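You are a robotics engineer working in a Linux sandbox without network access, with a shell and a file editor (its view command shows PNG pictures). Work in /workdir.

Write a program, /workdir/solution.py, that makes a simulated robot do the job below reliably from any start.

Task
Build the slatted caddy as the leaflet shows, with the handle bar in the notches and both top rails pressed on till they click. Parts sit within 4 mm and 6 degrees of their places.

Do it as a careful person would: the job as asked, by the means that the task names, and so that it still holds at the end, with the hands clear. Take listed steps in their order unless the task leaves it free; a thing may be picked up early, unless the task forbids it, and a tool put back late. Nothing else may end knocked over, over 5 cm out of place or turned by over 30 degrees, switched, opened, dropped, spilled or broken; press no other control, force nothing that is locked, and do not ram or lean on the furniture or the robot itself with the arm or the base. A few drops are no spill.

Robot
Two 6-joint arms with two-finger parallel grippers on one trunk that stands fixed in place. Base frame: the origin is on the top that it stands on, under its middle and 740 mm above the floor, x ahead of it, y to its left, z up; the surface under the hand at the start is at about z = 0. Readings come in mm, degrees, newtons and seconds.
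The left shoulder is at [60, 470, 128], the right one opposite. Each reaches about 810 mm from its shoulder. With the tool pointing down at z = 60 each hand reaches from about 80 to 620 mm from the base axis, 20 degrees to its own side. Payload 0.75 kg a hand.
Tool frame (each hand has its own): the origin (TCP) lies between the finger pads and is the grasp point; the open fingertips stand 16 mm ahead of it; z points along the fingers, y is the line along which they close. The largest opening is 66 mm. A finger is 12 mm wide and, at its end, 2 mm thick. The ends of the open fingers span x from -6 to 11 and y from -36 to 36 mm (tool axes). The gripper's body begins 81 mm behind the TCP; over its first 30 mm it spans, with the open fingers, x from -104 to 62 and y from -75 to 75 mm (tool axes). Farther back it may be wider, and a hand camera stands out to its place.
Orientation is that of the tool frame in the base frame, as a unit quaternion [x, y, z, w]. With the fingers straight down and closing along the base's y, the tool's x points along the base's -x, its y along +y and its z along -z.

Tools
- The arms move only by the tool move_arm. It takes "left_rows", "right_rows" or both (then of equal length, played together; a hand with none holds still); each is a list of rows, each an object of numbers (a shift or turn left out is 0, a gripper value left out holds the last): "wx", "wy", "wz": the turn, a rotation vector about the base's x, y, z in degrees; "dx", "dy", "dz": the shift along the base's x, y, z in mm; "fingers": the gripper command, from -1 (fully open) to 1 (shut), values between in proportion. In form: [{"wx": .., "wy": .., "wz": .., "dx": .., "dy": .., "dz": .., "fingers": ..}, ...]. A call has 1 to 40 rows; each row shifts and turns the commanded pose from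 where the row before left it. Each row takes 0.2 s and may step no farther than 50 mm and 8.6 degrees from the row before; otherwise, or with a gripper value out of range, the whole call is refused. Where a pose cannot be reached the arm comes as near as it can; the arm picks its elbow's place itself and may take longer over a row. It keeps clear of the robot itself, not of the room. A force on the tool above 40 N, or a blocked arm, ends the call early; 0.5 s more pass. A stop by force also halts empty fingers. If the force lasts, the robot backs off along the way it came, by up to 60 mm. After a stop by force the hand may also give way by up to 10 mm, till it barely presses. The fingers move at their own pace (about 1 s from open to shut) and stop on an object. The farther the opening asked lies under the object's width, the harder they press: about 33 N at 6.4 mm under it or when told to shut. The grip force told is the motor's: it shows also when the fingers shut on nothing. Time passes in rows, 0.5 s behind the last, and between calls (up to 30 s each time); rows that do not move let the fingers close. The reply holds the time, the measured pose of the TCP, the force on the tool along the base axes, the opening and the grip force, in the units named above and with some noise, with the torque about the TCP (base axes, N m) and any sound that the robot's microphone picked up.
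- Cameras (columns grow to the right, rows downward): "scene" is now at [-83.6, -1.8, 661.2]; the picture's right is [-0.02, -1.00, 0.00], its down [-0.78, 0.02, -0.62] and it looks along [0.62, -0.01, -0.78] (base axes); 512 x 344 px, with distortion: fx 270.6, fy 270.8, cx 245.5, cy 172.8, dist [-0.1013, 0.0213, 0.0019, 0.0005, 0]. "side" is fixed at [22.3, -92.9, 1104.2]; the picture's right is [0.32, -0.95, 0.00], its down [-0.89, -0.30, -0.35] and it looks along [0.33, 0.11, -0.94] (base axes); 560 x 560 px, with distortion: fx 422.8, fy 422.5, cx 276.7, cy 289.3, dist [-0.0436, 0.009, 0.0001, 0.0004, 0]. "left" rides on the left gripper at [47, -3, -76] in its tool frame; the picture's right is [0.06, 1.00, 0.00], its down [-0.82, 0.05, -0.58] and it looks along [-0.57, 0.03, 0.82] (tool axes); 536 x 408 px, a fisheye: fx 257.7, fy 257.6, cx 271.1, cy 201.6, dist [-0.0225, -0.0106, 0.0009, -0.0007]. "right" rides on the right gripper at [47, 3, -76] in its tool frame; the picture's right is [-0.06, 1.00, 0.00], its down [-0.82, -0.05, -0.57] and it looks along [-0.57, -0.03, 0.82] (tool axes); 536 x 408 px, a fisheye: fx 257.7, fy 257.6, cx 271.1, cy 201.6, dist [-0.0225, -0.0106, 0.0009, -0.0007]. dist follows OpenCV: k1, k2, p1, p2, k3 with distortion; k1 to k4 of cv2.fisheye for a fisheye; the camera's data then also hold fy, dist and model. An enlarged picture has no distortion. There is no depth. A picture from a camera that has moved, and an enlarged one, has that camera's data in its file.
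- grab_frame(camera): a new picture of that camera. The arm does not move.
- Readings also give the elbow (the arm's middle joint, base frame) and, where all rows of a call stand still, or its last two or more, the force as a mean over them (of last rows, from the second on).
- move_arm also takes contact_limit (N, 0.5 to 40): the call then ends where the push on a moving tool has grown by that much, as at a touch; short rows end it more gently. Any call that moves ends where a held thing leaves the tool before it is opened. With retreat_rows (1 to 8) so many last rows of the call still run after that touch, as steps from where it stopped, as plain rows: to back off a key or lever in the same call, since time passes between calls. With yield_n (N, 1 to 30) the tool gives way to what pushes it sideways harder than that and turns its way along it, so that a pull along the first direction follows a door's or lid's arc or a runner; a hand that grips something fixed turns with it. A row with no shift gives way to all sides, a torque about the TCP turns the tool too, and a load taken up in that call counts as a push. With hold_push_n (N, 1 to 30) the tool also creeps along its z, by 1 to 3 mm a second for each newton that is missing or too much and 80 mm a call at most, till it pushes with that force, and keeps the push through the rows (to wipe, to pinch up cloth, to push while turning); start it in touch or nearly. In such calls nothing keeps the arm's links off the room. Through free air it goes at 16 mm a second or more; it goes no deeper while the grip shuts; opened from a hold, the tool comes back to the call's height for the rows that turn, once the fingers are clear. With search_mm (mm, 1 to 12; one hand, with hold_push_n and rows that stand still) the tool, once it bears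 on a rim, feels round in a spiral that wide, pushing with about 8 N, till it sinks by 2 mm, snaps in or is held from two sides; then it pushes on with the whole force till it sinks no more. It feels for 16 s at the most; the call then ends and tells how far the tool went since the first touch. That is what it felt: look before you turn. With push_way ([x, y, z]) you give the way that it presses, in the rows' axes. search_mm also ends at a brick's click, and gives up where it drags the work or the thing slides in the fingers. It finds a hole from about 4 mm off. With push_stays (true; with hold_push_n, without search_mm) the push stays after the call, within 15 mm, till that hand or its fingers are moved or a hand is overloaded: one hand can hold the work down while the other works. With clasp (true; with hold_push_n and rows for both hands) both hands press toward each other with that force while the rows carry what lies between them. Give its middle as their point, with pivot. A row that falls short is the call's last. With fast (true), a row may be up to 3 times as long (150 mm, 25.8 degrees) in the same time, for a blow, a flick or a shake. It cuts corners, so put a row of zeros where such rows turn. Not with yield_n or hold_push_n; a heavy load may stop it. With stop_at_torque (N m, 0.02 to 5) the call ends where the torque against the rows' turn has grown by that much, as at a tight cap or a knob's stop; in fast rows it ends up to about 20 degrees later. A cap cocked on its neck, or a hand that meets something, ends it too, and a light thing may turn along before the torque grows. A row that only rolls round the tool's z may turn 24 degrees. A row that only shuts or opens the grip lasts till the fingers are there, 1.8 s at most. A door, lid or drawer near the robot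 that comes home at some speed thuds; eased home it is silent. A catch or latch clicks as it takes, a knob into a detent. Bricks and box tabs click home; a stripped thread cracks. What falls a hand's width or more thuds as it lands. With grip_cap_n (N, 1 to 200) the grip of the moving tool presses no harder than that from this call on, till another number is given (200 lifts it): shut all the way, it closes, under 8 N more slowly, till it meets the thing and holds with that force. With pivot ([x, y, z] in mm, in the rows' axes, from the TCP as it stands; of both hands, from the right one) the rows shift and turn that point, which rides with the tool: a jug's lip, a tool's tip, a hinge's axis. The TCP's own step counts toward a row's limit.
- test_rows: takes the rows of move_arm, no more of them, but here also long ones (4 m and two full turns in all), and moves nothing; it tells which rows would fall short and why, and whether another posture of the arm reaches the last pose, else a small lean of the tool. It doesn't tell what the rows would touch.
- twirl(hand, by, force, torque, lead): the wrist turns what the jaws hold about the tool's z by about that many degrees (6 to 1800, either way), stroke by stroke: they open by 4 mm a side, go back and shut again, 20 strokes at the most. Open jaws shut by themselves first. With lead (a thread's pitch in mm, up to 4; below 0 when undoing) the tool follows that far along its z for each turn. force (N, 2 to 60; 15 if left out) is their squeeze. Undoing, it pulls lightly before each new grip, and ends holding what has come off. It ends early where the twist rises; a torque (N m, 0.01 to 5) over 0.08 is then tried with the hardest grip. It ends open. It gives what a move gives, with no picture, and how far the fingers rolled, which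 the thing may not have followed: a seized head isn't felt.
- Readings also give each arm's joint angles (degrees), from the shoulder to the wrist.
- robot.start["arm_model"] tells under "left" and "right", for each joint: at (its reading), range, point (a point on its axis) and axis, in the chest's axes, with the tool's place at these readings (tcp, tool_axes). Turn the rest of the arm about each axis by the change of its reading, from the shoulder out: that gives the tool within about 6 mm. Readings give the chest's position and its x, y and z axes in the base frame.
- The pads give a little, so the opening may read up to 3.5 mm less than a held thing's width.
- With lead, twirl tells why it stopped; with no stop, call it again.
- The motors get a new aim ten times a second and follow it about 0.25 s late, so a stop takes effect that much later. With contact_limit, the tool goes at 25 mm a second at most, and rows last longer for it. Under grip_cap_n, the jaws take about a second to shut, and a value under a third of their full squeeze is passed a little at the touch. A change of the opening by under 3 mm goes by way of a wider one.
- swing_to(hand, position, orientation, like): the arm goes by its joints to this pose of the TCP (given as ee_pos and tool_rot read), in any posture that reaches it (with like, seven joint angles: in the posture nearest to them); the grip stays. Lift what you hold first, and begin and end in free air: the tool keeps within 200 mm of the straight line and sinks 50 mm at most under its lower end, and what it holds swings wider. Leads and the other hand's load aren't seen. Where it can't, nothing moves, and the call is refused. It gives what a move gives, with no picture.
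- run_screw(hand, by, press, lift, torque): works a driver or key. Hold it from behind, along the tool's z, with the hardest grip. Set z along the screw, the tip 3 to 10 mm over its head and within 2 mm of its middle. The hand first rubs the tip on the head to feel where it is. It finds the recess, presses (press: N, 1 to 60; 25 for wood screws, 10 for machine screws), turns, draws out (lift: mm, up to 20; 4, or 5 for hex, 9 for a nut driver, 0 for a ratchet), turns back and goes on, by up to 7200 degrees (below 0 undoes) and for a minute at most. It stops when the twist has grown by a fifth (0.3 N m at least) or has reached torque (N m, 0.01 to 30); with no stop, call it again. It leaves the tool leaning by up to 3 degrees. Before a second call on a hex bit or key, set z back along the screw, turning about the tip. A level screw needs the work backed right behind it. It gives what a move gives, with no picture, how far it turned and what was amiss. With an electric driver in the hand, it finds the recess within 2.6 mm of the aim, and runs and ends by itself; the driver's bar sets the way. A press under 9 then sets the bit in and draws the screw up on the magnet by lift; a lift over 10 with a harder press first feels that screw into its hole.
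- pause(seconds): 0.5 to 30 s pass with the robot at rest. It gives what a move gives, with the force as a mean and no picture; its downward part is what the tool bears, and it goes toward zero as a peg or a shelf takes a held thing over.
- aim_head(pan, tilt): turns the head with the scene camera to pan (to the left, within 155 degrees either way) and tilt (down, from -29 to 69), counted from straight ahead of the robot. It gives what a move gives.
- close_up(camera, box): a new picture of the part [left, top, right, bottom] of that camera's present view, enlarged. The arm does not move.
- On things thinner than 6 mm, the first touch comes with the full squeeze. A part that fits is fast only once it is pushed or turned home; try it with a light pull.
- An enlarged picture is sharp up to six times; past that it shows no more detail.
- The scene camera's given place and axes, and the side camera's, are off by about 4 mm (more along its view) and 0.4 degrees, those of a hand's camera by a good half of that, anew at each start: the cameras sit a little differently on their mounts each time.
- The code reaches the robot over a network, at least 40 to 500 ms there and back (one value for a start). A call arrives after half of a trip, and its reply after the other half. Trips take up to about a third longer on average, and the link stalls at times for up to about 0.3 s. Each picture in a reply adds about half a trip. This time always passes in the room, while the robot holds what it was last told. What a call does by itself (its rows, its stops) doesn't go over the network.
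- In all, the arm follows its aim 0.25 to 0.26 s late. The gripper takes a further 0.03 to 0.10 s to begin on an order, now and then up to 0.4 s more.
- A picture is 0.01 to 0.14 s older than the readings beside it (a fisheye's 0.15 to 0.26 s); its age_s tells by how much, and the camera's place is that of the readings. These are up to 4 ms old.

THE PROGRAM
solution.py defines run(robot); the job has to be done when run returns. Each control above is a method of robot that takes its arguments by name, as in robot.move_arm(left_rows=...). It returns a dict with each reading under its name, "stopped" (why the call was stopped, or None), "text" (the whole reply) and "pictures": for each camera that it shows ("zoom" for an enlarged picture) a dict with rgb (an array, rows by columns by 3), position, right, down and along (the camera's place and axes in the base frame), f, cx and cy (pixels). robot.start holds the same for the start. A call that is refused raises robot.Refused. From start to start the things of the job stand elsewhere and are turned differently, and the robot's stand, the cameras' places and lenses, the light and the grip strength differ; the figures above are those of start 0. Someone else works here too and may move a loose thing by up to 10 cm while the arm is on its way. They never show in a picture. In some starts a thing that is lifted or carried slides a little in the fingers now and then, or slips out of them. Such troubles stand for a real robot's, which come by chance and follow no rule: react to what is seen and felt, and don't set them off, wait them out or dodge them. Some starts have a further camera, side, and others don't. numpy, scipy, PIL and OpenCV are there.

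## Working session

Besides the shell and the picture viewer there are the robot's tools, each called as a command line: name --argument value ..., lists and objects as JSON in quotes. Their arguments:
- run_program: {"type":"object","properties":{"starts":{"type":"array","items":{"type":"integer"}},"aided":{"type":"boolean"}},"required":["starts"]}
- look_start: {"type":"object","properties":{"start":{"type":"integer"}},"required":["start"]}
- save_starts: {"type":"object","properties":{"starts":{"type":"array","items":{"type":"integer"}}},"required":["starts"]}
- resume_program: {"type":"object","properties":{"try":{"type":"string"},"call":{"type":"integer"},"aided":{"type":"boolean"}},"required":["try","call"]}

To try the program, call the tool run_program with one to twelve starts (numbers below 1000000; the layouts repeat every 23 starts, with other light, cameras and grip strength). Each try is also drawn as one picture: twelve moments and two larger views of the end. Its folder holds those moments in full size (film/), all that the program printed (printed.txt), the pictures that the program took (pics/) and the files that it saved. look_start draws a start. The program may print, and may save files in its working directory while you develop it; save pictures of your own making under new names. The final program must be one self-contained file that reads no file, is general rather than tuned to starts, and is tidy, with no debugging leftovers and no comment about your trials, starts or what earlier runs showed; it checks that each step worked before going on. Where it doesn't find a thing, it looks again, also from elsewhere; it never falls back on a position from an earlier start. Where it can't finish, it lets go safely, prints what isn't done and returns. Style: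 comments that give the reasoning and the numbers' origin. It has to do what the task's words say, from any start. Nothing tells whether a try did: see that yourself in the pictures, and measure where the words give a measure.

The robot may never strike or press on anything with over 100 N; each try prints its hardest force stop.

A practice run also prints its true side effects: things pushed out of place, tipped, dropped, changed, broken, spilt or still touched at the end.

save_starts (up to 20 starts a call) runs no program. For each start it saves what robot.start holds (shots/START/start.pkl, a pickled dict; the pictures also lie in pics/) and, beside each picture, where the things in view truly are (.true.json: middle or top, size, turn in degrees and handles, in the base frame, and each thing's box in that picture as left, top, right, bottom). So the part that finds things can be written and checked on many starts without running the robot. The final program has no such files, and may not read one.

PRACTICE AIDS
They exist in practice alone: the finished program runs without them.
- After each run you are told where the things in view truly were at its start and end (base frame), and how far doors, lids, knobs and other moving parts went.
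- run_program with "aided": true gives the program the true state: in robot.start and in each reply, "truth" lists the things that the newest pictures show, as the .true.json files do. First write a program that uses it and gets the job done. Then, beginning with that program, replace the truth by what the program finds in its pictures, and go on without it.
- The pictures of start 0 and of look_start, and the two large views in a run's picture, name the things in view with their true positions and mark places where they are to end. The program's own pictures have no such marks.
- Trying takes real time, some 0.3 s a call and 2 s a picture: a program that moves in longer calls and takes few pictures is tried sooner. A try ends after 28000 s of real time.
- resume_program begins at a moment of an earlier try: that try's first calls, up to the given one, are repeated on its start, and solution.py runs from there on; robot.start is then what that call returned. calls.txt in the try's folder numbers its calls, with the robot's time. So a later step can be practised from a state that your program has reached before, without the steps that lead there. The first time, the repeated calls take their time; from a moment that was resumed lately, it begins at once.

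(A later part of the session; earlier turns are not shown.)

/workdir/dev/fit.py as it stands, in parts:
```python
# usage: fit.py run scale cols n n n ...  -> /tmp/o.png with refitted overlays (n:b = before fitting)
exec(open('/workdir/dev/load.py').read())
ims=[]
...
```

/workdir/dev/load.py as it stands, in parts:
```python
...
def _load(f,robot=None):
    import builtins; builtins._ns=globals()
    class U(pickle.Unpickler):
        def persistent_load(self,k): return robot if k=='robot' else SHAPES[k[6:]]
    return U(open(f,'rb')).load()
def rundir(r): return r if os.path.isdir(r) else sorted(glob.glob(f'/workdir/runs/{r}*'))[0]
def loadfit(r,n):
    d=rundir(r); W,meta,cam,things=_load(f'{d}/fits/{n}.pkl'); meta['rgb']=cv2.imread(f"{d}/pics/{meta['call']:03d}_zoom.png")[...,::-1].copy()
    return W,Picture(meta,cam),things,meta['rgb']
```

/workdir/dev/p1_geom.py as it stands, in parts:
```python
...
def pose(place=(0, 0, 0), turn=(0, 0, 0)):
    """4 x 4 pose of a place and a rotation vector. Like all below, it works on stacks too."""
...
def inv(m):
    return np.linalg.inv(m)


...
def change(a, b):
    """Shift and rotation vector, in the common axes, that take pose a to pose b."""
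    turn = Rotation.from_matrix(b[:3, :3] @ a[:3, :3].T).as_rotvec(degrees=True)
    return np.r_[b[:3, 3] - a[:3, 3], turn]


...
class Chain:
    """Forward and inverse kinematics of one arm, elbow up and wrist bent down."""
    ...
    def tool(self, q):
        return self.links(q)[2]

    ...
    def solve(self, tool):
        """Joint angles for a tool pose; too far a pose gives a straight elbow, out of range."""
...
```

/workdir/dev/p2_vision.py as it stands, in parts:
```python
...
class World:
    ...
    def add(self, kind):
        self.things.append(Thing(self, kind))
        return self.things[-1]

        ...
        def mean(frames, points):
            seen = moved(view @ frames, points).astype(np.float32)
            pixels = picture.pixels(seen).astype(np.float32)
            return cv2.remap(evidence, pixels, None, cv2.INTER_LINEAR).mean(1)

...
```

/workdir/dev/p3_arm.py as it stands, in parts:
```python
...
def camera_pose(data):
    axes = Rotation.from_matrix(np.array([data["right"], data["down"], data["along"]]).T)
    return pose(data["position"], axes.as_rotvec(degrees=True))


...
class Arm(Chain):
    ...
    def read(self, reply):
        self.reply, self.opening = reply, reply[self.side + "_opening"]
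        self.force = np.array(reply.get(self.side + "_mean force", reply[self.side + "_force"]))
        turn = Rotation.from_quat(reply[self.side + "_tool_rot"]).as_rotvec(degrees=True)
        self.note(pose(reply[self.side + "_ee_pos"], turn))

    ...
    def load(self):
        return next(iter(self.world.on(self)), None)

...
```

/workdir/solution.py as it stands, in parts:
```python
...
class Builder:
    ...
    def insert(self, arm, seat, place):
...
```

```bash
cd /workdir && cat > /tmp/n.py <<'E'
exec(open('/workdir/dev/load.py').read())
np.set_printoptions(precision=2,suppress=True,linewidth=200,sign=' ',floatmode='fixed')
d=rundir('014'); R={r['call']:r for r in map(json.loads,open(d+'/mv.txt'))}
seen=set(); out={'left':[],'right':[]}
for n in range(1,len(glob.glob(d+'/fits/*'))+1):
    W,meta,cam,things=_load(f'{d}/fits/{n}.pkl')
    if cam.parent is None or meta['call'] in seen or meta['call']-1 not in R: continue
    seen.add(meta['call']); r=R[meta['call']-1]; a=cam.parent
    out[a.side].append((meta['call'],change(cam.nominal,inv(a.tool(r['q']))@camera_pose(meta)),np.array(r['q'])))
for s in out:
    print(s)
    for c,x,q in out[s][::2]: print(c,x,q.round())
E
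python /tmp/n.py
```

```text
left
200 [ 1.02 -0.67  0.24 -0.02  0.02  0.04] [ 37.00 -11.00 126.00   2.00  68.00 -71.00]
214 [ 0.97 -0.79  0.17 -0.02 -0.07  0.03] [ 37.00 -12.00 126.00   2.00  67.00 -70.00]
223 [ 0.36  0.13  0.35  0.07 -0.09  0.00] [ 64.00  17.00  84.00   2.00  81.00  22.00]
235 [ 0.61 -0.11  0.22 -0.10 -0.06  0.09] [ 64.00  17.00  84.00   3.00  81.00  21.00]
243 [ 0.28 -0.08  0.07 -0.01  0.05  0.09] [ 64.00  17.00  82.00   2.00  81.00  22.00]
250 [ 0.74 -0.76  0.26 -0.12  0.02 -0.07] [ 35.00   1.00 119.00   2.00  62.00 -73.00]
260 [ 0.73  0.00  0.02 -0.08 -0.10 -0.09] [ 78.00  27.00  62.00   2.00  93.00  35.00]
275 [ 0.56 -0.28  0.20  0.04 -0.07 -0.01] [79.00 25.00 72.00 -0.00 82.00 36.00]
283 [ 0.44 -0.25  0.24 -0.02 -0.03 -0.03] [80.00 24.00 77.00 -2.00 76.00 37.00]
300 [ 0.14 -0.26  0.29 -0.05 -0.08 -0.04] [80.00 24.00 74.00 -2.00 80.00 37.00]
308 [ 0.61 -0.02  0.23  0.06 -0.04 -0.00] [ 79.00  24.00  76.00   0.00  78.00  36.00]
426 [ 0.76 -0.74  0.05 -0.01 -0.07  0.02] [  7.00  24.00  86.00   2.00  72.00 -97.00]
436 [ 0.66 -0.43 -0.09  0.03  0.01 -0.04] [  7.00  24.00  85.00   3.00  74.00 -96.00]
445 [ 0.62 -0.04  0.07 -0.02 -0.04 -0.03] [ 72.00  23.00  78.00   2.00  82.00  28.00]
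458 [ 0.66 -0.30  0.13 -0.08 -0.08 -0.01] [ 71.00  22.00  78.00   3.00  81.00  28.00]
466 [ 0.75 -0.18 -0.07 -0.04 -0.12  0.04] [ 71.00  23.00  69.00   3.00  90.00  27.00]
right
150 [ 0.83  0.61 -0.39 -0.01  0.04 -0.01] [ 49.00   7.00 105.00  -6.00  76.00 -38.00]
158 [ 0.87  0.56 -0.22 -0.00  0.08  0.05] [ 49.00   7.00 105.00  -6.00  75.00 -37.00]
169 [-0.19  1.37 -0.20 -0.03  0.02  0.07] [  83.00   34.00   57.00   -6.00   79.00 -134.00]
184 [ 0.24  1.32 -0.08 -0.03 -0.09  0.17] [  83.00   33.00   57.00   -6.00   80.00 -134.00]
192 [ 0.17  1.20 -0.26 -0.09 -0.00  0.13] [  83.00   34.00   54.00   -5.00   81.00 -134.00]
323 [-0.39  0.83  0.18 -0.06 -0.04  0.00] [ 70.00  -8.00 129.00   3.00  57.00 161.00]
334 [-0.15  1.27 -0.26 -0.06  0.00  0.09] [  59.00   23.00   67.00    3.00   89.00 -159.00]
347 [ 0.12  1.34 -0.08  0.01 -0.07  0.10] [  59.00   22.00   74.00    2.00   82.00 -159.00]
354 [-0.11  1.47 -0.09  0.00 -0.02  0.02] [  59.00   22.00   76.00    3.00   80.00 -159.00]
366 [ 0.93  0.75 -0.40  0.01  0.01  0.03] [ 49.00 -21.00 135.00  13.00  55.00 -44.00]
385 [ 0.92  0.45 -0.51 -0.12 -0.12 -0.14] [ 51.00 -20.00 135.00  11.00  55.00 -41.00]
395 [ 0.80  0.34 -0.18 -0.03 -0.03  0.04] [85.00 30.00 61.00 -6.00 79.00 48.00]
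410 [ 0.53  0.23 -0.11  0.01  0.03  0.02] [85.00 30.00 62.00 -7.00 78.00 49.00]
418 [ 0.62  0.06 -0.48  0.00  0.03  0.09] [85.00 31.00 60.00 -6.00 80.00 48.00]
475 [ 0.54  0.07 -0.31 -0.03  0.03  0.05] [ 11.00 -12.00 143.00   3.00  48.00 -12.00]
485 [ 0.09  1.39 -0.28 -0.01  0.07  0.02] [  58.00   22.00   70.00    3.00   86.00 -159.00]
500 [ 0.09  1.25 -0.25 -0.02  0.00  0.04] [  58.00   24.00   72.00    4.00   84.00 -159.00]
504 [ 0.17  1.26 -0.03 -0.05 -0.08  0.09] [  58.00   25.00   74.00    4.00   83.00 -160.00]
515 [ 0.07  1.16 -0.36 -0.04 -0.01  0.07] [  59.00   24.00   76.00    4.00   80.00 -159.00]
526 [-0.17  0.56 -0.28 -0.07  0.02  0.02] [ 28.00  19.00  94.00  -9.00  70.00 118.00]
537 [ 0.03  0.70 -0.03 -0.08 -0.03  0.09] [ 27.00  19.00  93.00  -8.00  72.00 117.00]
542 [ 0.81 -0.06 -0.20 -0.04 -0.05  0.02] [85.00 31.00 60.00 -6.00 78.00 48.00]
555 [ 0.71 -0.18 -0.50 -0.06  0.01  0.03] [85.00 31.00 61.00 -6.00 78.00 48.00]
560 [ 0.75  0.21 -0.03 -0.01 -0.10  0.10] [85.00 31.00 63.00 -6.00 75.00 48.00]
573 [ 0.55  0.18 -0.53 -0.05  0.04 -0.01] [85.00 31.00 55.00 -7.00 82.00 47.00]
```

```bash
cd /workdir && python - <<'E'
exec(open('/workdir/dev/load.py').read())
np.set_printoptions(precision=2,suppress=True,linewidth=200,sign=' ',floatmode='fixed')
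R=[json.loads(l) for l in open('/workdir/runs/014_start13/mv.txt')]
for r in R:
    if 199<=r['call']<=211 or 365<=r['call']<=382 or 389<=r['call']<=395:
        q0,a0,w,q,a=[np.array(r[k]) for k in ('q0','aim0','want','q','aim')]; c=Chain(r['side'])
        print(r['call'],r['fn'][:6],r['n'],'want',w-q0,'err',q-w,'aim-q',(a-q)[:3],'cart',change(c.tool(w),c.tool(q))[:3])
E
```

```text
199 travel 32 want [ 61.79  14.16  20.55   2.30 -31.92 -70.78] err [-0.07  0.33  0.03  0.10 -0.11  0.14] aim-q [ 0.30 -0.32 -0.17] cart [ 0.08 -0.06 -1.70]
201 go 3 want [ 0.12  3.04  3.92 -0.04 -7.30 -0.16] err [ 0.10 -0.18  0.05 -0.18  0.03 -0.28] aim-q [ 0.20 -0.14 -0.17] cart [-0.17  0.22  0.60]
203 settle 1 want [ 0.00  0.00  0.00  0.17 -0.30  0.41] err [ 0.06 -0.58  0.13  0.10 -0.23  0.39] aim-q [-0.33 -0.76 -0.30] cart [ 0.06 -0.76  2.12]
204 go 8 want [-0.01  4.97  2.85 -0.18 -6.81 -0.29] err [-0.27  0.70 -0.07  0.14  0.13 -0.71] aim-q [-0.05 -0.26 -0.18] cart [-0.25  1.26 -2.89]
205 settle 1 want [ 0.28 -0.53  0.15 -0.15 -0.35  0.72] err [ 0.19 -0.32 -0.08 -0.35  0.14  0.63] aim-q [ 0.22 -1.14 -0.10] cart [ 0.41 -0.23  1.77]
206 settle 1 want [-0.19  0.32  0.00  0.35 -0.14 -0.63] err [ 0.17  0.23  0.00  0.12 -0.42  0.21] aim-q [-0.41 -0.16 -0.10] cart [ 0.20 -1.51 -1.11]
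207 settle 1 want [ 0.00  0.00  0.00 -0.41  0.44  0.14] err [-0.28  0.04  0.13  0.19  0.30 -0.28] aim-q [-0.13 -0.21 -0.23] cart [-1.11  1.78 -0.63]
208 settle 1 want [ 0.00  0.00  0.00  0.29 -0.55 -0.32] err [ 0.02  0.24  0.01 -0.29  0.30  0.07] aim-q [-0.15 -0.45 -0.24] cart [-0.80  1.48 -1.14]
209 settle 1 want [ 0.00  0.00  0.00  0.27 -0.43 -0.05] err [ 0.01 -0.00 -0.02  0.04 -0.31 -0.22] aim-q [-0.16 -0.45 -0.22] cart [ 0.90 -0.82  0.05]
210 settle 1 want [ 0.00  0.00  0.00 -0.05  0.35  0.23] err [-0.10  0.06 -0.02  0.10  0.23 -0.20] aim-q [-0.05 -0.50 -0.20] cart [-0.50  0.59 -0.14]
365 travel 32 want [ -9.36 -43.53  64.07   8.95 -30.67 116.56] err [-0.53 -0.57  0.59  0.89 -0.48 -0.58] aim-q [ 0.13 -1.01 -0.14] cart [-0.46 -0.84  0.18]
367 go 3 want [ 0.70  4.45  3.43  0.16 -7.29 -0.92] err [ 0.31  0.23  0.29 -0.18 -0.17  0.32] aim-q [ 0.27 -0.04 -0.38] cart [-1.74 -0.68 -2.50]
369 settle 1 want [-0.14 -0.16 -0.42  0.00  0.00  0.00] err [ 0.05 -0.61 -0.15 -0.31  0.42  0.06] aim-q [-0.23 -0.63 -1.23] cart [ 0.19 -0.32  3.18]
370 settle 1 want [ 0.00  0.62  0.15  0.41 -0.34 -0.12] err [-0.03  0.41  0.25  0.14 -0.50 -0.12] aim-q [-0.20  0.16 -0.47] cart [-0.04 -0.13 -2.78]
371 settle 1 want [ 0.00 -0.41 -0.24 -0.14  0.49  0.12] err [-0.12 -0.33 -0.51 -0.31  0.76  0.36] aim-q [-0.08 -0.71 -0.96] cart [ 1.24  0.03  3.55]
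372 settle 1 want [ 0.00  0.00  0.00  0.28  0.26 -0.25] err [-0.04 -0.04 -0.05 -0.13 -0.30  0.20] aim-q [-0.04 -0.68 -0.92] cart [ 1.36  0.58  0.51]
373 settle 1 want [ 0.00  0.00  0.00  0.18  0.40 -0.25] err [-0.05  0.01 -0.07  0.48 -0.17 -0.65] aim-q [ 0.01 -0.69 -0.85] cart [ 0.06  1.48  0.64]
374 settle 1 want [ 0.00  0.00  0.00 -0.42  0.30  0.60] err [-0.05  0.07 -0.03  0.27  0.13 -0.61] aim-q [ 0.06 -0.76 -0.82] cart [-0.56  0.18 -0.11]
375 settle 1 want [ 0.00  0.00  0.00 -0.19 -0.08  0.52] err [-0.03 -0.04 -0.04 -0.02  0.11  0.16] aim-q [ 0.08 -0.72 -0.78] cart [ 0.05 -0.12  0.36]
376 go 8 want [ 0.26  5.02  4.08  1.42 -9.34 -2.29] err [ 0.43  0.87  0.23 -0.29 -0.18  0.85] aim-q [ 0.11 -0.38  0.06] cart [-2.58 -1.19 -5.07]
377 settle 1 want [-0.44 -0.69 -0.12  0.38  0.00 -0.97] err [ 0.18 -0.22 -0.26 -0.33 -0.00  0.21] aim-q [-0.53 -1.36 -0.68] cart [ 1.13  1.53  2.11]
378 settle 1 want [-0.18  0.22  0.27  0.34 -0.10 -0.21] err [-0.26  0.16  0.49  0.37 -0.37 -0.39] aim-q [-0.27 -0.32 -0.16] cart [-0.75 -1.99 -2.62]
379 settle 1 want [ 0.26 -0.16 -0.49 -0.36  0.37  0.39] err [-0.08 -0.29 -0.33 -0.15  0.40 -0.15] aim-q [ 0.28 -1.23 -0.83] cart [ 1.15  0.71  2.60]
380 settle 1 want [ 0.00  0.00  0.00  0.08  0.39  0.27] err [ 0.03 -0.09 -0.12  0.33 -0.08 -0.16] aim-q [ 0.25 -1.14 -0.72] cart [ 0.25  1.51  1.18]
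381 settle 1 want [ 0.00  0.00  0.00 -0.47  0.34  0.33] err [-0.01 -0.03  0.03 -0.27 -0.01  0.13] aim-q [ 0.26 -1.10 -0.75] cart [ 0.33 -0.59 -0.11]
389 go 5 want [ 0.25 -0.28  5.75 -0.18 -5.62  1.43] err [ 0.09  0.17  0.28 -0.32 -0.41  0.16] aim-q [ 0.19 -2.11 -0.24] cart [ 0.23  0.50 -2.85]
390 settle 1 want [-0.11 -0.16 -0.11  0.31  0.25 -0.16] err [ 0.14 -0.08 -0.10  0.06  0.25  0.13] aim-q [-0.41 -2.03 -1.14] cart [-1.53 -0.35  1.21]
391 settle 1 want [ 0.00  0.00  0.00 -0.39 -0.12  0.00] err [-0.14 -0.16 -0.06  0.04 -0.58 -0.11] aim-q [-0.28 -1.87 -1.08] cart [ 1.26  1.99  2.19]
392 settle 1 want [ 0.00  0.00  0.00  0.27  0.64 -0.04] err [-0.01 -0.02 -0.04  0.40 -0.05 -0.03] aim-q [-0.27 -1.85 -1.04] cart [-1.26  0.41  0.27]
393 settle 1 want [ 0.00  0.00  0.00 -0.38  0.09  0.00] err [-0.02 -0.01 -0.09 -0.25  0.61  0.00] aim-q [-0.25 -1.84 -0.95] cart [ 0.92 -1.88  0.42]
394 settle 1 want [ 0.00  0.00  0.00  0.29 -0.52  0.00] err [-0.06 -0.07 -0.19  0.13 -0.19 -0.11] aim-q [-0.20 -1.77 -0.76] cart [ 0.17  1.25  1.82]
```

```bash
cd /workdir && cat dev/p1_geom.py > solution.py && cat >> solution.py <<'E'

import pickle
def run(robot):
    c=Chain('right'); log=[]
    def T(r): return pose(r['right_ee_pos'],Rotation.from_quat(r['right_tool_rot']).as_rotvec(degrees=True))
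    def swing(q):
        m=c.tool(q); return robot.swing_to(hand='right',position=m[:3,3].tolist(),orientation=Rotation.from_matrix(m[:3,:3]).as_quat().tolist(),like=np.insert(q,2,0).tolist())
    robot.swing_to(hand='left',position=[330,560,300],orientation=[0,1,0,0])
    S={}
    def move(q,tag,still=2,**k):
        st=change(c.tool(S['q']),c.tool(q)); S['q']=q.copy()
        r=robot.move_arm(right_rows=[dict(zip(("dx","dy","dz","wx","wy","wz"),st.tolist()))]+still*[{'dz':0.}],**k)
        log.append((tag,q.copy(),np.delete(r['right_joint angles'],2),c.solve(T(r)),r['time']))
    for name,q0 in ('far',np.array([60.,22,70,0,88,20])),('near',np.array([50.,-22,128,0,74,20])):
        r=swing(q0); S['q']=q0.copy(); print(list(r.keys()))
        for j,step,n in (4,.1,10),(3,.1,10),(5,.15,9),(0,.1,11),(1,.25,9),(2,.25,9):
            for sg in (1,-1):
                for i in range(n): move(S['q']+sg*step*np.eye(6)[j],(name,j))
    pickle.dump(log,open('log.pkl','wb'))
E
```

```text
(no output)
```

run_program --starts '[13]'

```text
start 13: the program ran to its end; ended at 310 s after 235 calls; force stops 0; side effects: none; picture: runs/015_start13/film.png
truly, at the start (base frame, mm): caddy base middle [215.0, 0.0, 59.0], turned -49.0 degrees; long side slat middle [160.0, 310.0, 31.0], turned -114.0 degrees; plain end slat middle [309.0, -224.0, 31.0], turned -88.0 degrees; long side slat middle [207.0, 289.0, 31.0], turned -114.0 degrees; plain end slat middle [257.0, -225.0, 31.0], turned -88.0 degrees; long side slat middle [255.0, 268.0, 31.0], turned -114.0 degrees; notched end slat middle [205.0, -227.0, 31.0], turned -88.0 degrees; long side slat middle [303.0, 247.0, 31.0], turned -114.0 degrees; notched end slat middle [153.0, -228.0, 31.0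], turned -88.0 degrees; handle bar middle [497.0, 380.0, 9.0], turned 71.0 degrees; top rail middle [451.0, -323.0, 8.0], turned 7.0 degrees; top rail middle [301.0, -414.0, 8.0], turned -64.0 degrees; leaflet middle [541.0, 0.0, 133.0], turned -97.0 degrees; slat holder middle [231.0, -226.0, 10.0], turned -88.0 degrees; slat holder middle [231.0, 278.0, 10.0], turned -114.0 degrees
truly, at the end (base frame, mm): caddy base middle [215.0, 0.0, 59.0], turned -49.0 degrees; long side slat middle [160.0, 310.0, 31.0], turned -114.0 degrees; plain end slat middle [309.0, -224.0, 31.0], turned -88.0 degrees; long side slat middle [207.0, 289.0, 31.0], turned -114.0 degrees; plain end slat middle [257.0, -225.0, 31.0], turned -88.0 degrees; long side slat middle [255.0, 268.0, 31.0], turned -114.0 degrees; notched end slat middle [205.0, -227.0, 31.0], turned -88.0 degrees; long side slat middle [303.0, 247.0, 31.0], turned -114.0 degrees; notched end slat middle [153.0, -228.0, 31.0], turned -88.0 degrees; handle bar middle [497.0, 380.0, 9.0], turned 71.0 degrees; top rail middle [451.0, -323.0, 8.0], turned 7.0 degrees; top rail middle [301.0, -414.0, 8.0], turned -64.0 degrees; slat holder middle [231.0, -226.0, 10.0], turned -88.0 degrees; slat holder middle [231.0, 278.0, 10.0], turned -114.0 degrees; leaflet middle [541.0, 0.0, 133.0], turned -97.0 degrees
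['stopped', 'text', 'time', 'left_ee_pos', 'left_tool_rot', 'left_force', 'left_ft_torque', 'left_opening', 'left_gripper_force', 'left_joint angles', 'left_elbow', 'right_ee_pos', 'right_tool_rot', 'right_force', 'right_ft_torque', 'right_opening', 'right_gripper_force', 'right_joint angles', 'right_elbow', 'chest position', 'chest axes', 'head pan, tilt', 'pictures']
['stopped', 'text', 'time', 'left_ee_pos', 'left_tool_rot', 'left_force', 'left_ft_torque', 'left_opening', 'left_gripper_force', 'left_joint angles', 'left_elbow', 'right_ee_pos', 'right_tool_rot', 'right_force', 'right_ft_torque', 'right_opening', 'right_gripper_force', 'right_joint angles', 'right_elbow', 'chest position', 'chest axes', 'head pan, tilt', 'pictures']
```

```bash
cd /workdir && python - <<'E'
import pickle, numpy as np
np.set_printoptions(precision=2,suppress=True,linewidth=250,sign=' ',floatmode='fixed')
L=pickle.load(open('runs/015_start13/log.pkl','rb'))
for name in 'far','near':
  for j in 4,3,5,0,1,2:
    X=[l for l in L if l[0]==(name,j)]
    print(name,j,'cmd-q',np.array([l[1][j]-l[2][j] for l in X]))
    print('    others range',np.ptp([l[2] for l in X],axis=0), 'solve-joint',np.mean([l[3]-l[2] for l in X],0),np.std([l[3]-l[2] for l in X],0))
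E
```

```text
far 4 cmd-q [ 0.10  0.20 -0.00  0.10  0.20  0.30 -0.00  0.10  0.20 -0.10 -0.20 -0.10 -0.20 -0.30 -0.10 -0.20 -0.30 -0.10 -0.10 -0.20]
    others range [ 0.00  0.40  0.40  0.30  1.10  0.10] solve-joint [-0.01 -0.12  0.14 -0.00 -0.03  0.05] [ 0.02  0.05  0.06  0.06  0.05  0.03]
far 3 cmd-q [ 0.00  0.10  0.20  0.30  0.40  0.00  0.10  0.20  0.30  0.30  0.10 -0.00 -0.10 -0.20 -0.30 -0.10 -0.20 -0.30  0.00 -0.10]
    others range [ 0.10  0.30  0.20  0.70  0.60  0.00] solve-joint [-0.00 -0.13  0.17 -0.00 -0.08  0.00] [ 0.03  0.04  0.09  0.03  0.10  0.03]
far 5 cmd-q [ 0.25  0.30  0.45  0.60  0.75  0.30  0.45  0.60  0.65  0.50  0.35  0.20  0.05 -0.10 -0.25 -0.00 -0.15 -0.30]
    others range [ 0.00  0.10  0.00  0.10  0.10  0.80] solve-joint [ 0.01 -0.11  0.11 -0.04 -0.10  0.07] [ 0.03  0.05  0.08  0.04  0.08  0.05]
far 0 cmd-q [ 0.10  0.20  0.30  0.30  0.40  0.40  0.40  0.30  0.40  0.40  0.30  0.20  0.10  0.00 -0.10 -0.20 -0.30 -0.30 -0.30 -0.30 -0.20 -0.20]
    others range [ 0.80  0.10  0.20  0.10  0.60  0.20] solve-joint [-0.00 -0.11  0.14 -0.02 -0.06  0.03] [ 0.04  0.04  0.05  0.06  0.04  0.05]
far 1 cmd-q [-0.75 -0.50 -0.35 -0.60 -0.45 -0.60 -0.75 -0.50 -0.45 -0.70 -0.95 -1.20 -1.45 -1.70 -1.95 -2.10 -2.05 -2.00]
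    others range [ 0.10  1.70  0.10  0.20  0.60  0.10] solve-joint [ 0.01 -0.12  0.15 -0.03 -0.07  0.07] [ 0.03  0.07  0.08  0.05  0.08  0.04]
far 2 cmd-q [-0.35 -0.10 -0.05 -0.10 -0.35 -0.30 -0.25  0.00 -0.25 -0.50 -0.75 -0.80 -0.85 -0.70 -0.85 -0.70 -0.85 -0.90]
    others range [ 0.10  0.30  1.90  0.00  0.70  0.00] solve-joint [-0.02 -0.11  0.12 -0.03 -0.04  0.04] [ 0.03  0.05  0.06  0.04  0.06  0.02]
near 4 cmd-q [ 0.10  0.10  0.20  0.20  0.30  0.10  0.20  0.30 -0.00 -0.00 -0.10 -0.20 -0.30 -0.00 -0.10 -0.20 -0.10 -0.20 -0.30 -0.40]
    others range [ 0.10  0.30  0.40  0.30  1.00  0.00] solve-joint [-0.01 -0.13  0.11  0.01 -0.06  0.04] [ 0.06  0.04  0.04  0.05  0.05  0.08]
near 3 cmd-q [ 0.00  0.10  0.20  0.30  0.40  0.00  0.10  0.20  0.30  0.40  0.30  0.20  0.10  0.00 -0.10 -0.20 -0.30 -0.40  0.00 -0.10]
    others range [ 0.10  0.10  0.00  0.50  0.40  0.40] solve-joint [ 0.04 -0.12  0.10 -0.04 -0.05  0.12] [ 0.05  0.03  0.01  0.05  0.03  0.07]
near 5 cmd-q [ 0.05  0.20  0.35 -0.00  0.15  0.30  0.15  0.30  0.45  0.10 -0.05 -0.20  0.15 -0.00 -0.15 -0.30 -0.45 -0.60]
    others range [ 0.00  0.00  0.00  0.00  0.20  1.00] solve-joint [ 0.01 -0.15  0.11  0.01 -0.04  0.01] [ 0.02  0.04  0.03  0.02  0.05  0.06]
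near 0 cmd-q [ 0.00  0.10  0.20  0.30  0.40  0.20  0.30  0.20  0.30  0.20  0.30  0.10  0.00 -0.10 -0.20 -0.30 -0.10 -0.10 -0.20 -0.30 -0.40 -0.40]
    others range [ 0.80  0.00  0.00  0.10  0.20  0.70] solve-joint [-0.01 -0.14  0.11 -0.02 -0.06  0.03] [ 0.06  0.03  0.03  0.04  0.03  0.06]
near 1 cmd-q [-0.25 -0.10 -0.25 -0.10 -0.25 -0.10 -0.25  0.00 -0.15 -0.50 -0.65 -0.90 -0.65 -0.80 -1.05 -0.80 -0.95 -0.70]
    others range [ 0.40  2.00  0.10  0.20  0.40  0.20] solve-joint [ 0.01 -0.10  0.08 -0.01 -0.05  0.07] [ 0.07  0.05  0.05  0.05  0.05  0.07]
near 2 cmd-q [-0.15 -0.10 -0.15  0.00 -0.05  0.00 -0.15 -0.10 -0.05 -0.30 -0.55 -0.80 -0.85 -1.00 -0.85 -0.90 -0.95 -0.70]
    others range [ 0.20  0.20  1.90  0.30  0.50  0.30] solve-joint [ 0.03 -0.10  0.08 -0.02 -0.03  0.03] [ 0.05  0.05  0.04  0.05  0.06  0.07]
```

```bash
cd /workdir
cat dev/p1_geom.py > solution.py && cat >> solution.py <<'E'

import pickle
def run(robot):
    c=Chain('right'); log=[]; rng=np.random.default_rng(1)
    def T(r): return pose(r['right_ee_pos'],Rotation.from_quat(r['right_tool_rot']).as_rotvec(degrees=True))
    def swing(q):
        m=c.tool(q); return robot.swing_to(hand='right',position=m[:3,3].tolist(),orientation=Rotation.from_matrix(m[:3,:3]).as_quat().tolist(),like=np.insert(q,2,0).tolist())
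    robot.swing_to(hand='left',position=[330,560,300],orientation=[0,1,0,0])
    S={}
    def move(qs,tag,still=2,**k):
        rows=[]
        for q in qs:
            st=change(c.tool(S['q']),c.tool(q)); S['q']=q.copy(); rows.append(dict(zip(("dx","dy","dz","wx","wy","wz"),st.tolist())))
        r=robot.move_arm(right_rows=rows+still*[{'dz':0.}],**k)
        log.append((tag,q.copy(),np.delete(r['right_joint angles'],2),c.solve(T(r)),r['time']))
    e=np.eye(6)[5]
    for name,q0 in ('far',np.array([60.,28,62,0,88,20])),('near',np.array([50.,-22,128,0,74,20])):
        r=swing(q0); S['q']=q0.copy()
        for kind,d in ('none',[0]),('one',[1.4,0]),('two',[1.4,-1.4,0]),('small',[.7,-.7,0]),('four',[1.4,-1.4,1.4,-1.4,0]):
            for i in range(14):
                q=q0+np.r_[0,0,0,rng.uniform(-.35,.35,3)]
                move([q+x*e for x in d],(name,kind))
    pickle.dump(log,open('log.pkl','wb'))
E
```

```text
(no output)
```

run_program --starts '[13]'

```text
start 13: the program ran to its end; ended at 240 s after 143 calls; force stops 0; side effects: none; picture: runs/016_start13/film.png
truly, at the start (base frame, mm): caddy base middle [215.0, 0.0, 59.0], turned -49.0 degrees; long side slat middle [160.0, 310.0, 31.0], turned -114.0 degrees; plain end slat middle [309.0, -224.0, 31.0], turned -88.0 degrees; long side slat middle [207.0, 289.0, 31.0], turned -114.0 degrees; plain end slat middle [257.0, -225.0, 31.0], turned -88.0 degrees; long side slat middle [255.0, 268.0, 31.0], turned -114.0 degrees; notched end slat middle [205.0, -227.0, 31.0], turned -88.0 degrees; long side slat middle [303.0, 247.0, 31.0], turned -114.0 degrees; notched end slat middle [153.0, -228.0, 31.0], turned -88.0 degrees; handle bar middle [497.0, 380.0, 9.0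], turned 71.0 degrees; top rail middle [451.0, -323.0, 8.0], turned 7.0 degrees; top rail middle [301.0, -414.0, 8.0], turned -64.0 degrees; leaflet middle [541.0, 0.0, 133.0], turned -97.0 degrees; slat holder middle [231.0, -226.0, 10.0], turned -88.0 degrees; slat holder middle [231.0, 278.0, 10.0], turned -114.0 degrees
truly, at the end (base frame, mm): caddy base middle [215.0, 0.0, 59.0], turned -49.0 degrees; long side slat middle [160.0, 310.0, 31.0], turned -114.0 degrees; plain end slat middle [309.0, -224.0, 31.0], turned -88.0 degrees; long side slat middle [207.0, 289.0, 31.0], turned -114.0 degrees; plain end slat middle [257.0, -225.0, 31.0], turned -88.0 degrees; long side slat middle [255.0, 268.0, 31.0], turned -114.0 degrees; notched end slat middle [205.0, -227.0, 31.0], turned -88.0 degrees; long side slat middle [303.0, 247.0, 31.0], turned -114.0 degrees; notched end slat middle [153.0, -228.0, 31.0], turned -88.0 degrees; handle bar middle [497.0, 380.0, 9.0], turned 71.0 degrees; top rail middle [451.0, -323.0, 8.0], turned 7.0 degrees; top rail middle [301.0, -414.0, 8.0], turned -64.0 degrees; slat holder middle [231.0, -226.0, 10.0], turned -88.0 degrees; slat holder middle [231.0, 278.0, 10.0], turned -114.0 degrees; leaflet middle [541.0, 0.0, 133.0], turned -97.0 degrees
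```

```bash
cd /workdir && python - <<'E'
import pickle, numpy as np
np.set_printoptions(precision=2,suppress=True,linewidth=250,sign=' ',floatmode='fixed')
L=pickle.load(open('runs/016_start13/log.pkl','rb'))
for name in 'far','near':
  for j in 'none','one','two','small','four':
    X=[l for l in L if l[0]==(name,j)]; E=np.array([l[1]-l[2] for l in X])
    print(name,j,'mean',E.mean(0),'std',E.std(0),'diffstd',np.diff(E,axis=0).std(0)[:3])
E
```

```text
far none mean [-0.15 -1.78 -0.28 -0.21 -0.21  0.12] std [ 0.06  0.08  0.08  0.18  0.24  0.16] diffstd [ 0.04  0.04  0.06]
far one mean [-0.07 -1.53 -0.34 -0.08 -0.00 -0.24] std [ 0.05  0.07  0.08  0.11  0.11  0.12] diffstd [ 0.03  0.04  0.04]
far two mean [ 0.00 -1.34 -0.34 -0.04 -0.23  0.44] std [ 0.00  0.05  0.05  0.10  0.20  0.13] diffstd [ 0.00  0.03  0.03]
far small mean [ 0.00 -1.22 -0.53 -0.05 -0.16  0.20] std [ 0.00  0.04  0.05  0.11  0.17  0.14] diffstd [ 0.00  0.03  0.04]
far four mean [ 0.00 -1.13 -0.51 -0.08 -0.08  0.46] std [ 0.00  0.05  0.03  0.08  0.24  0.09] diffstd [ 0.00  0.03  0.04]
near none mean [-0.01 -0.75 -0.19 -0.05  0.00  0.08] std [ 0.03  0.05  0.08  0.21  0.12  0.27] diffstd [ 0.03  0.03  0.04]
near one mean [ 0.00 -0.64 -0.34 -0.06  0.05 -0.17] std [ 0.00  0.05  0.05  0.08  0.09  0.28] diffstd [ 0.00  0.03  0.04]
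near two mean [ 0.00 -0.60 -0.38 -0.04  0.01  0.33] std [ 0.00  0.00  0.04  0.13  0.09  0.13] diffstd [ 0.00  0.00  0.04]
near small mean [ 0.03 -0.54 -0.37  0.00  0.07  0.08] std [ 0.05  0.05  0.05  0.10  0.08  0.15] diffstd [ 0.04  0.03  0.03]
near four mean [ 0.00 -0.50 -0.36 -0.00 -0.04  0.34] std [ 0.00  0.00  0.05  0.11  0.10  0.12] diffstd [ 0.00  0.00  0.03]
```

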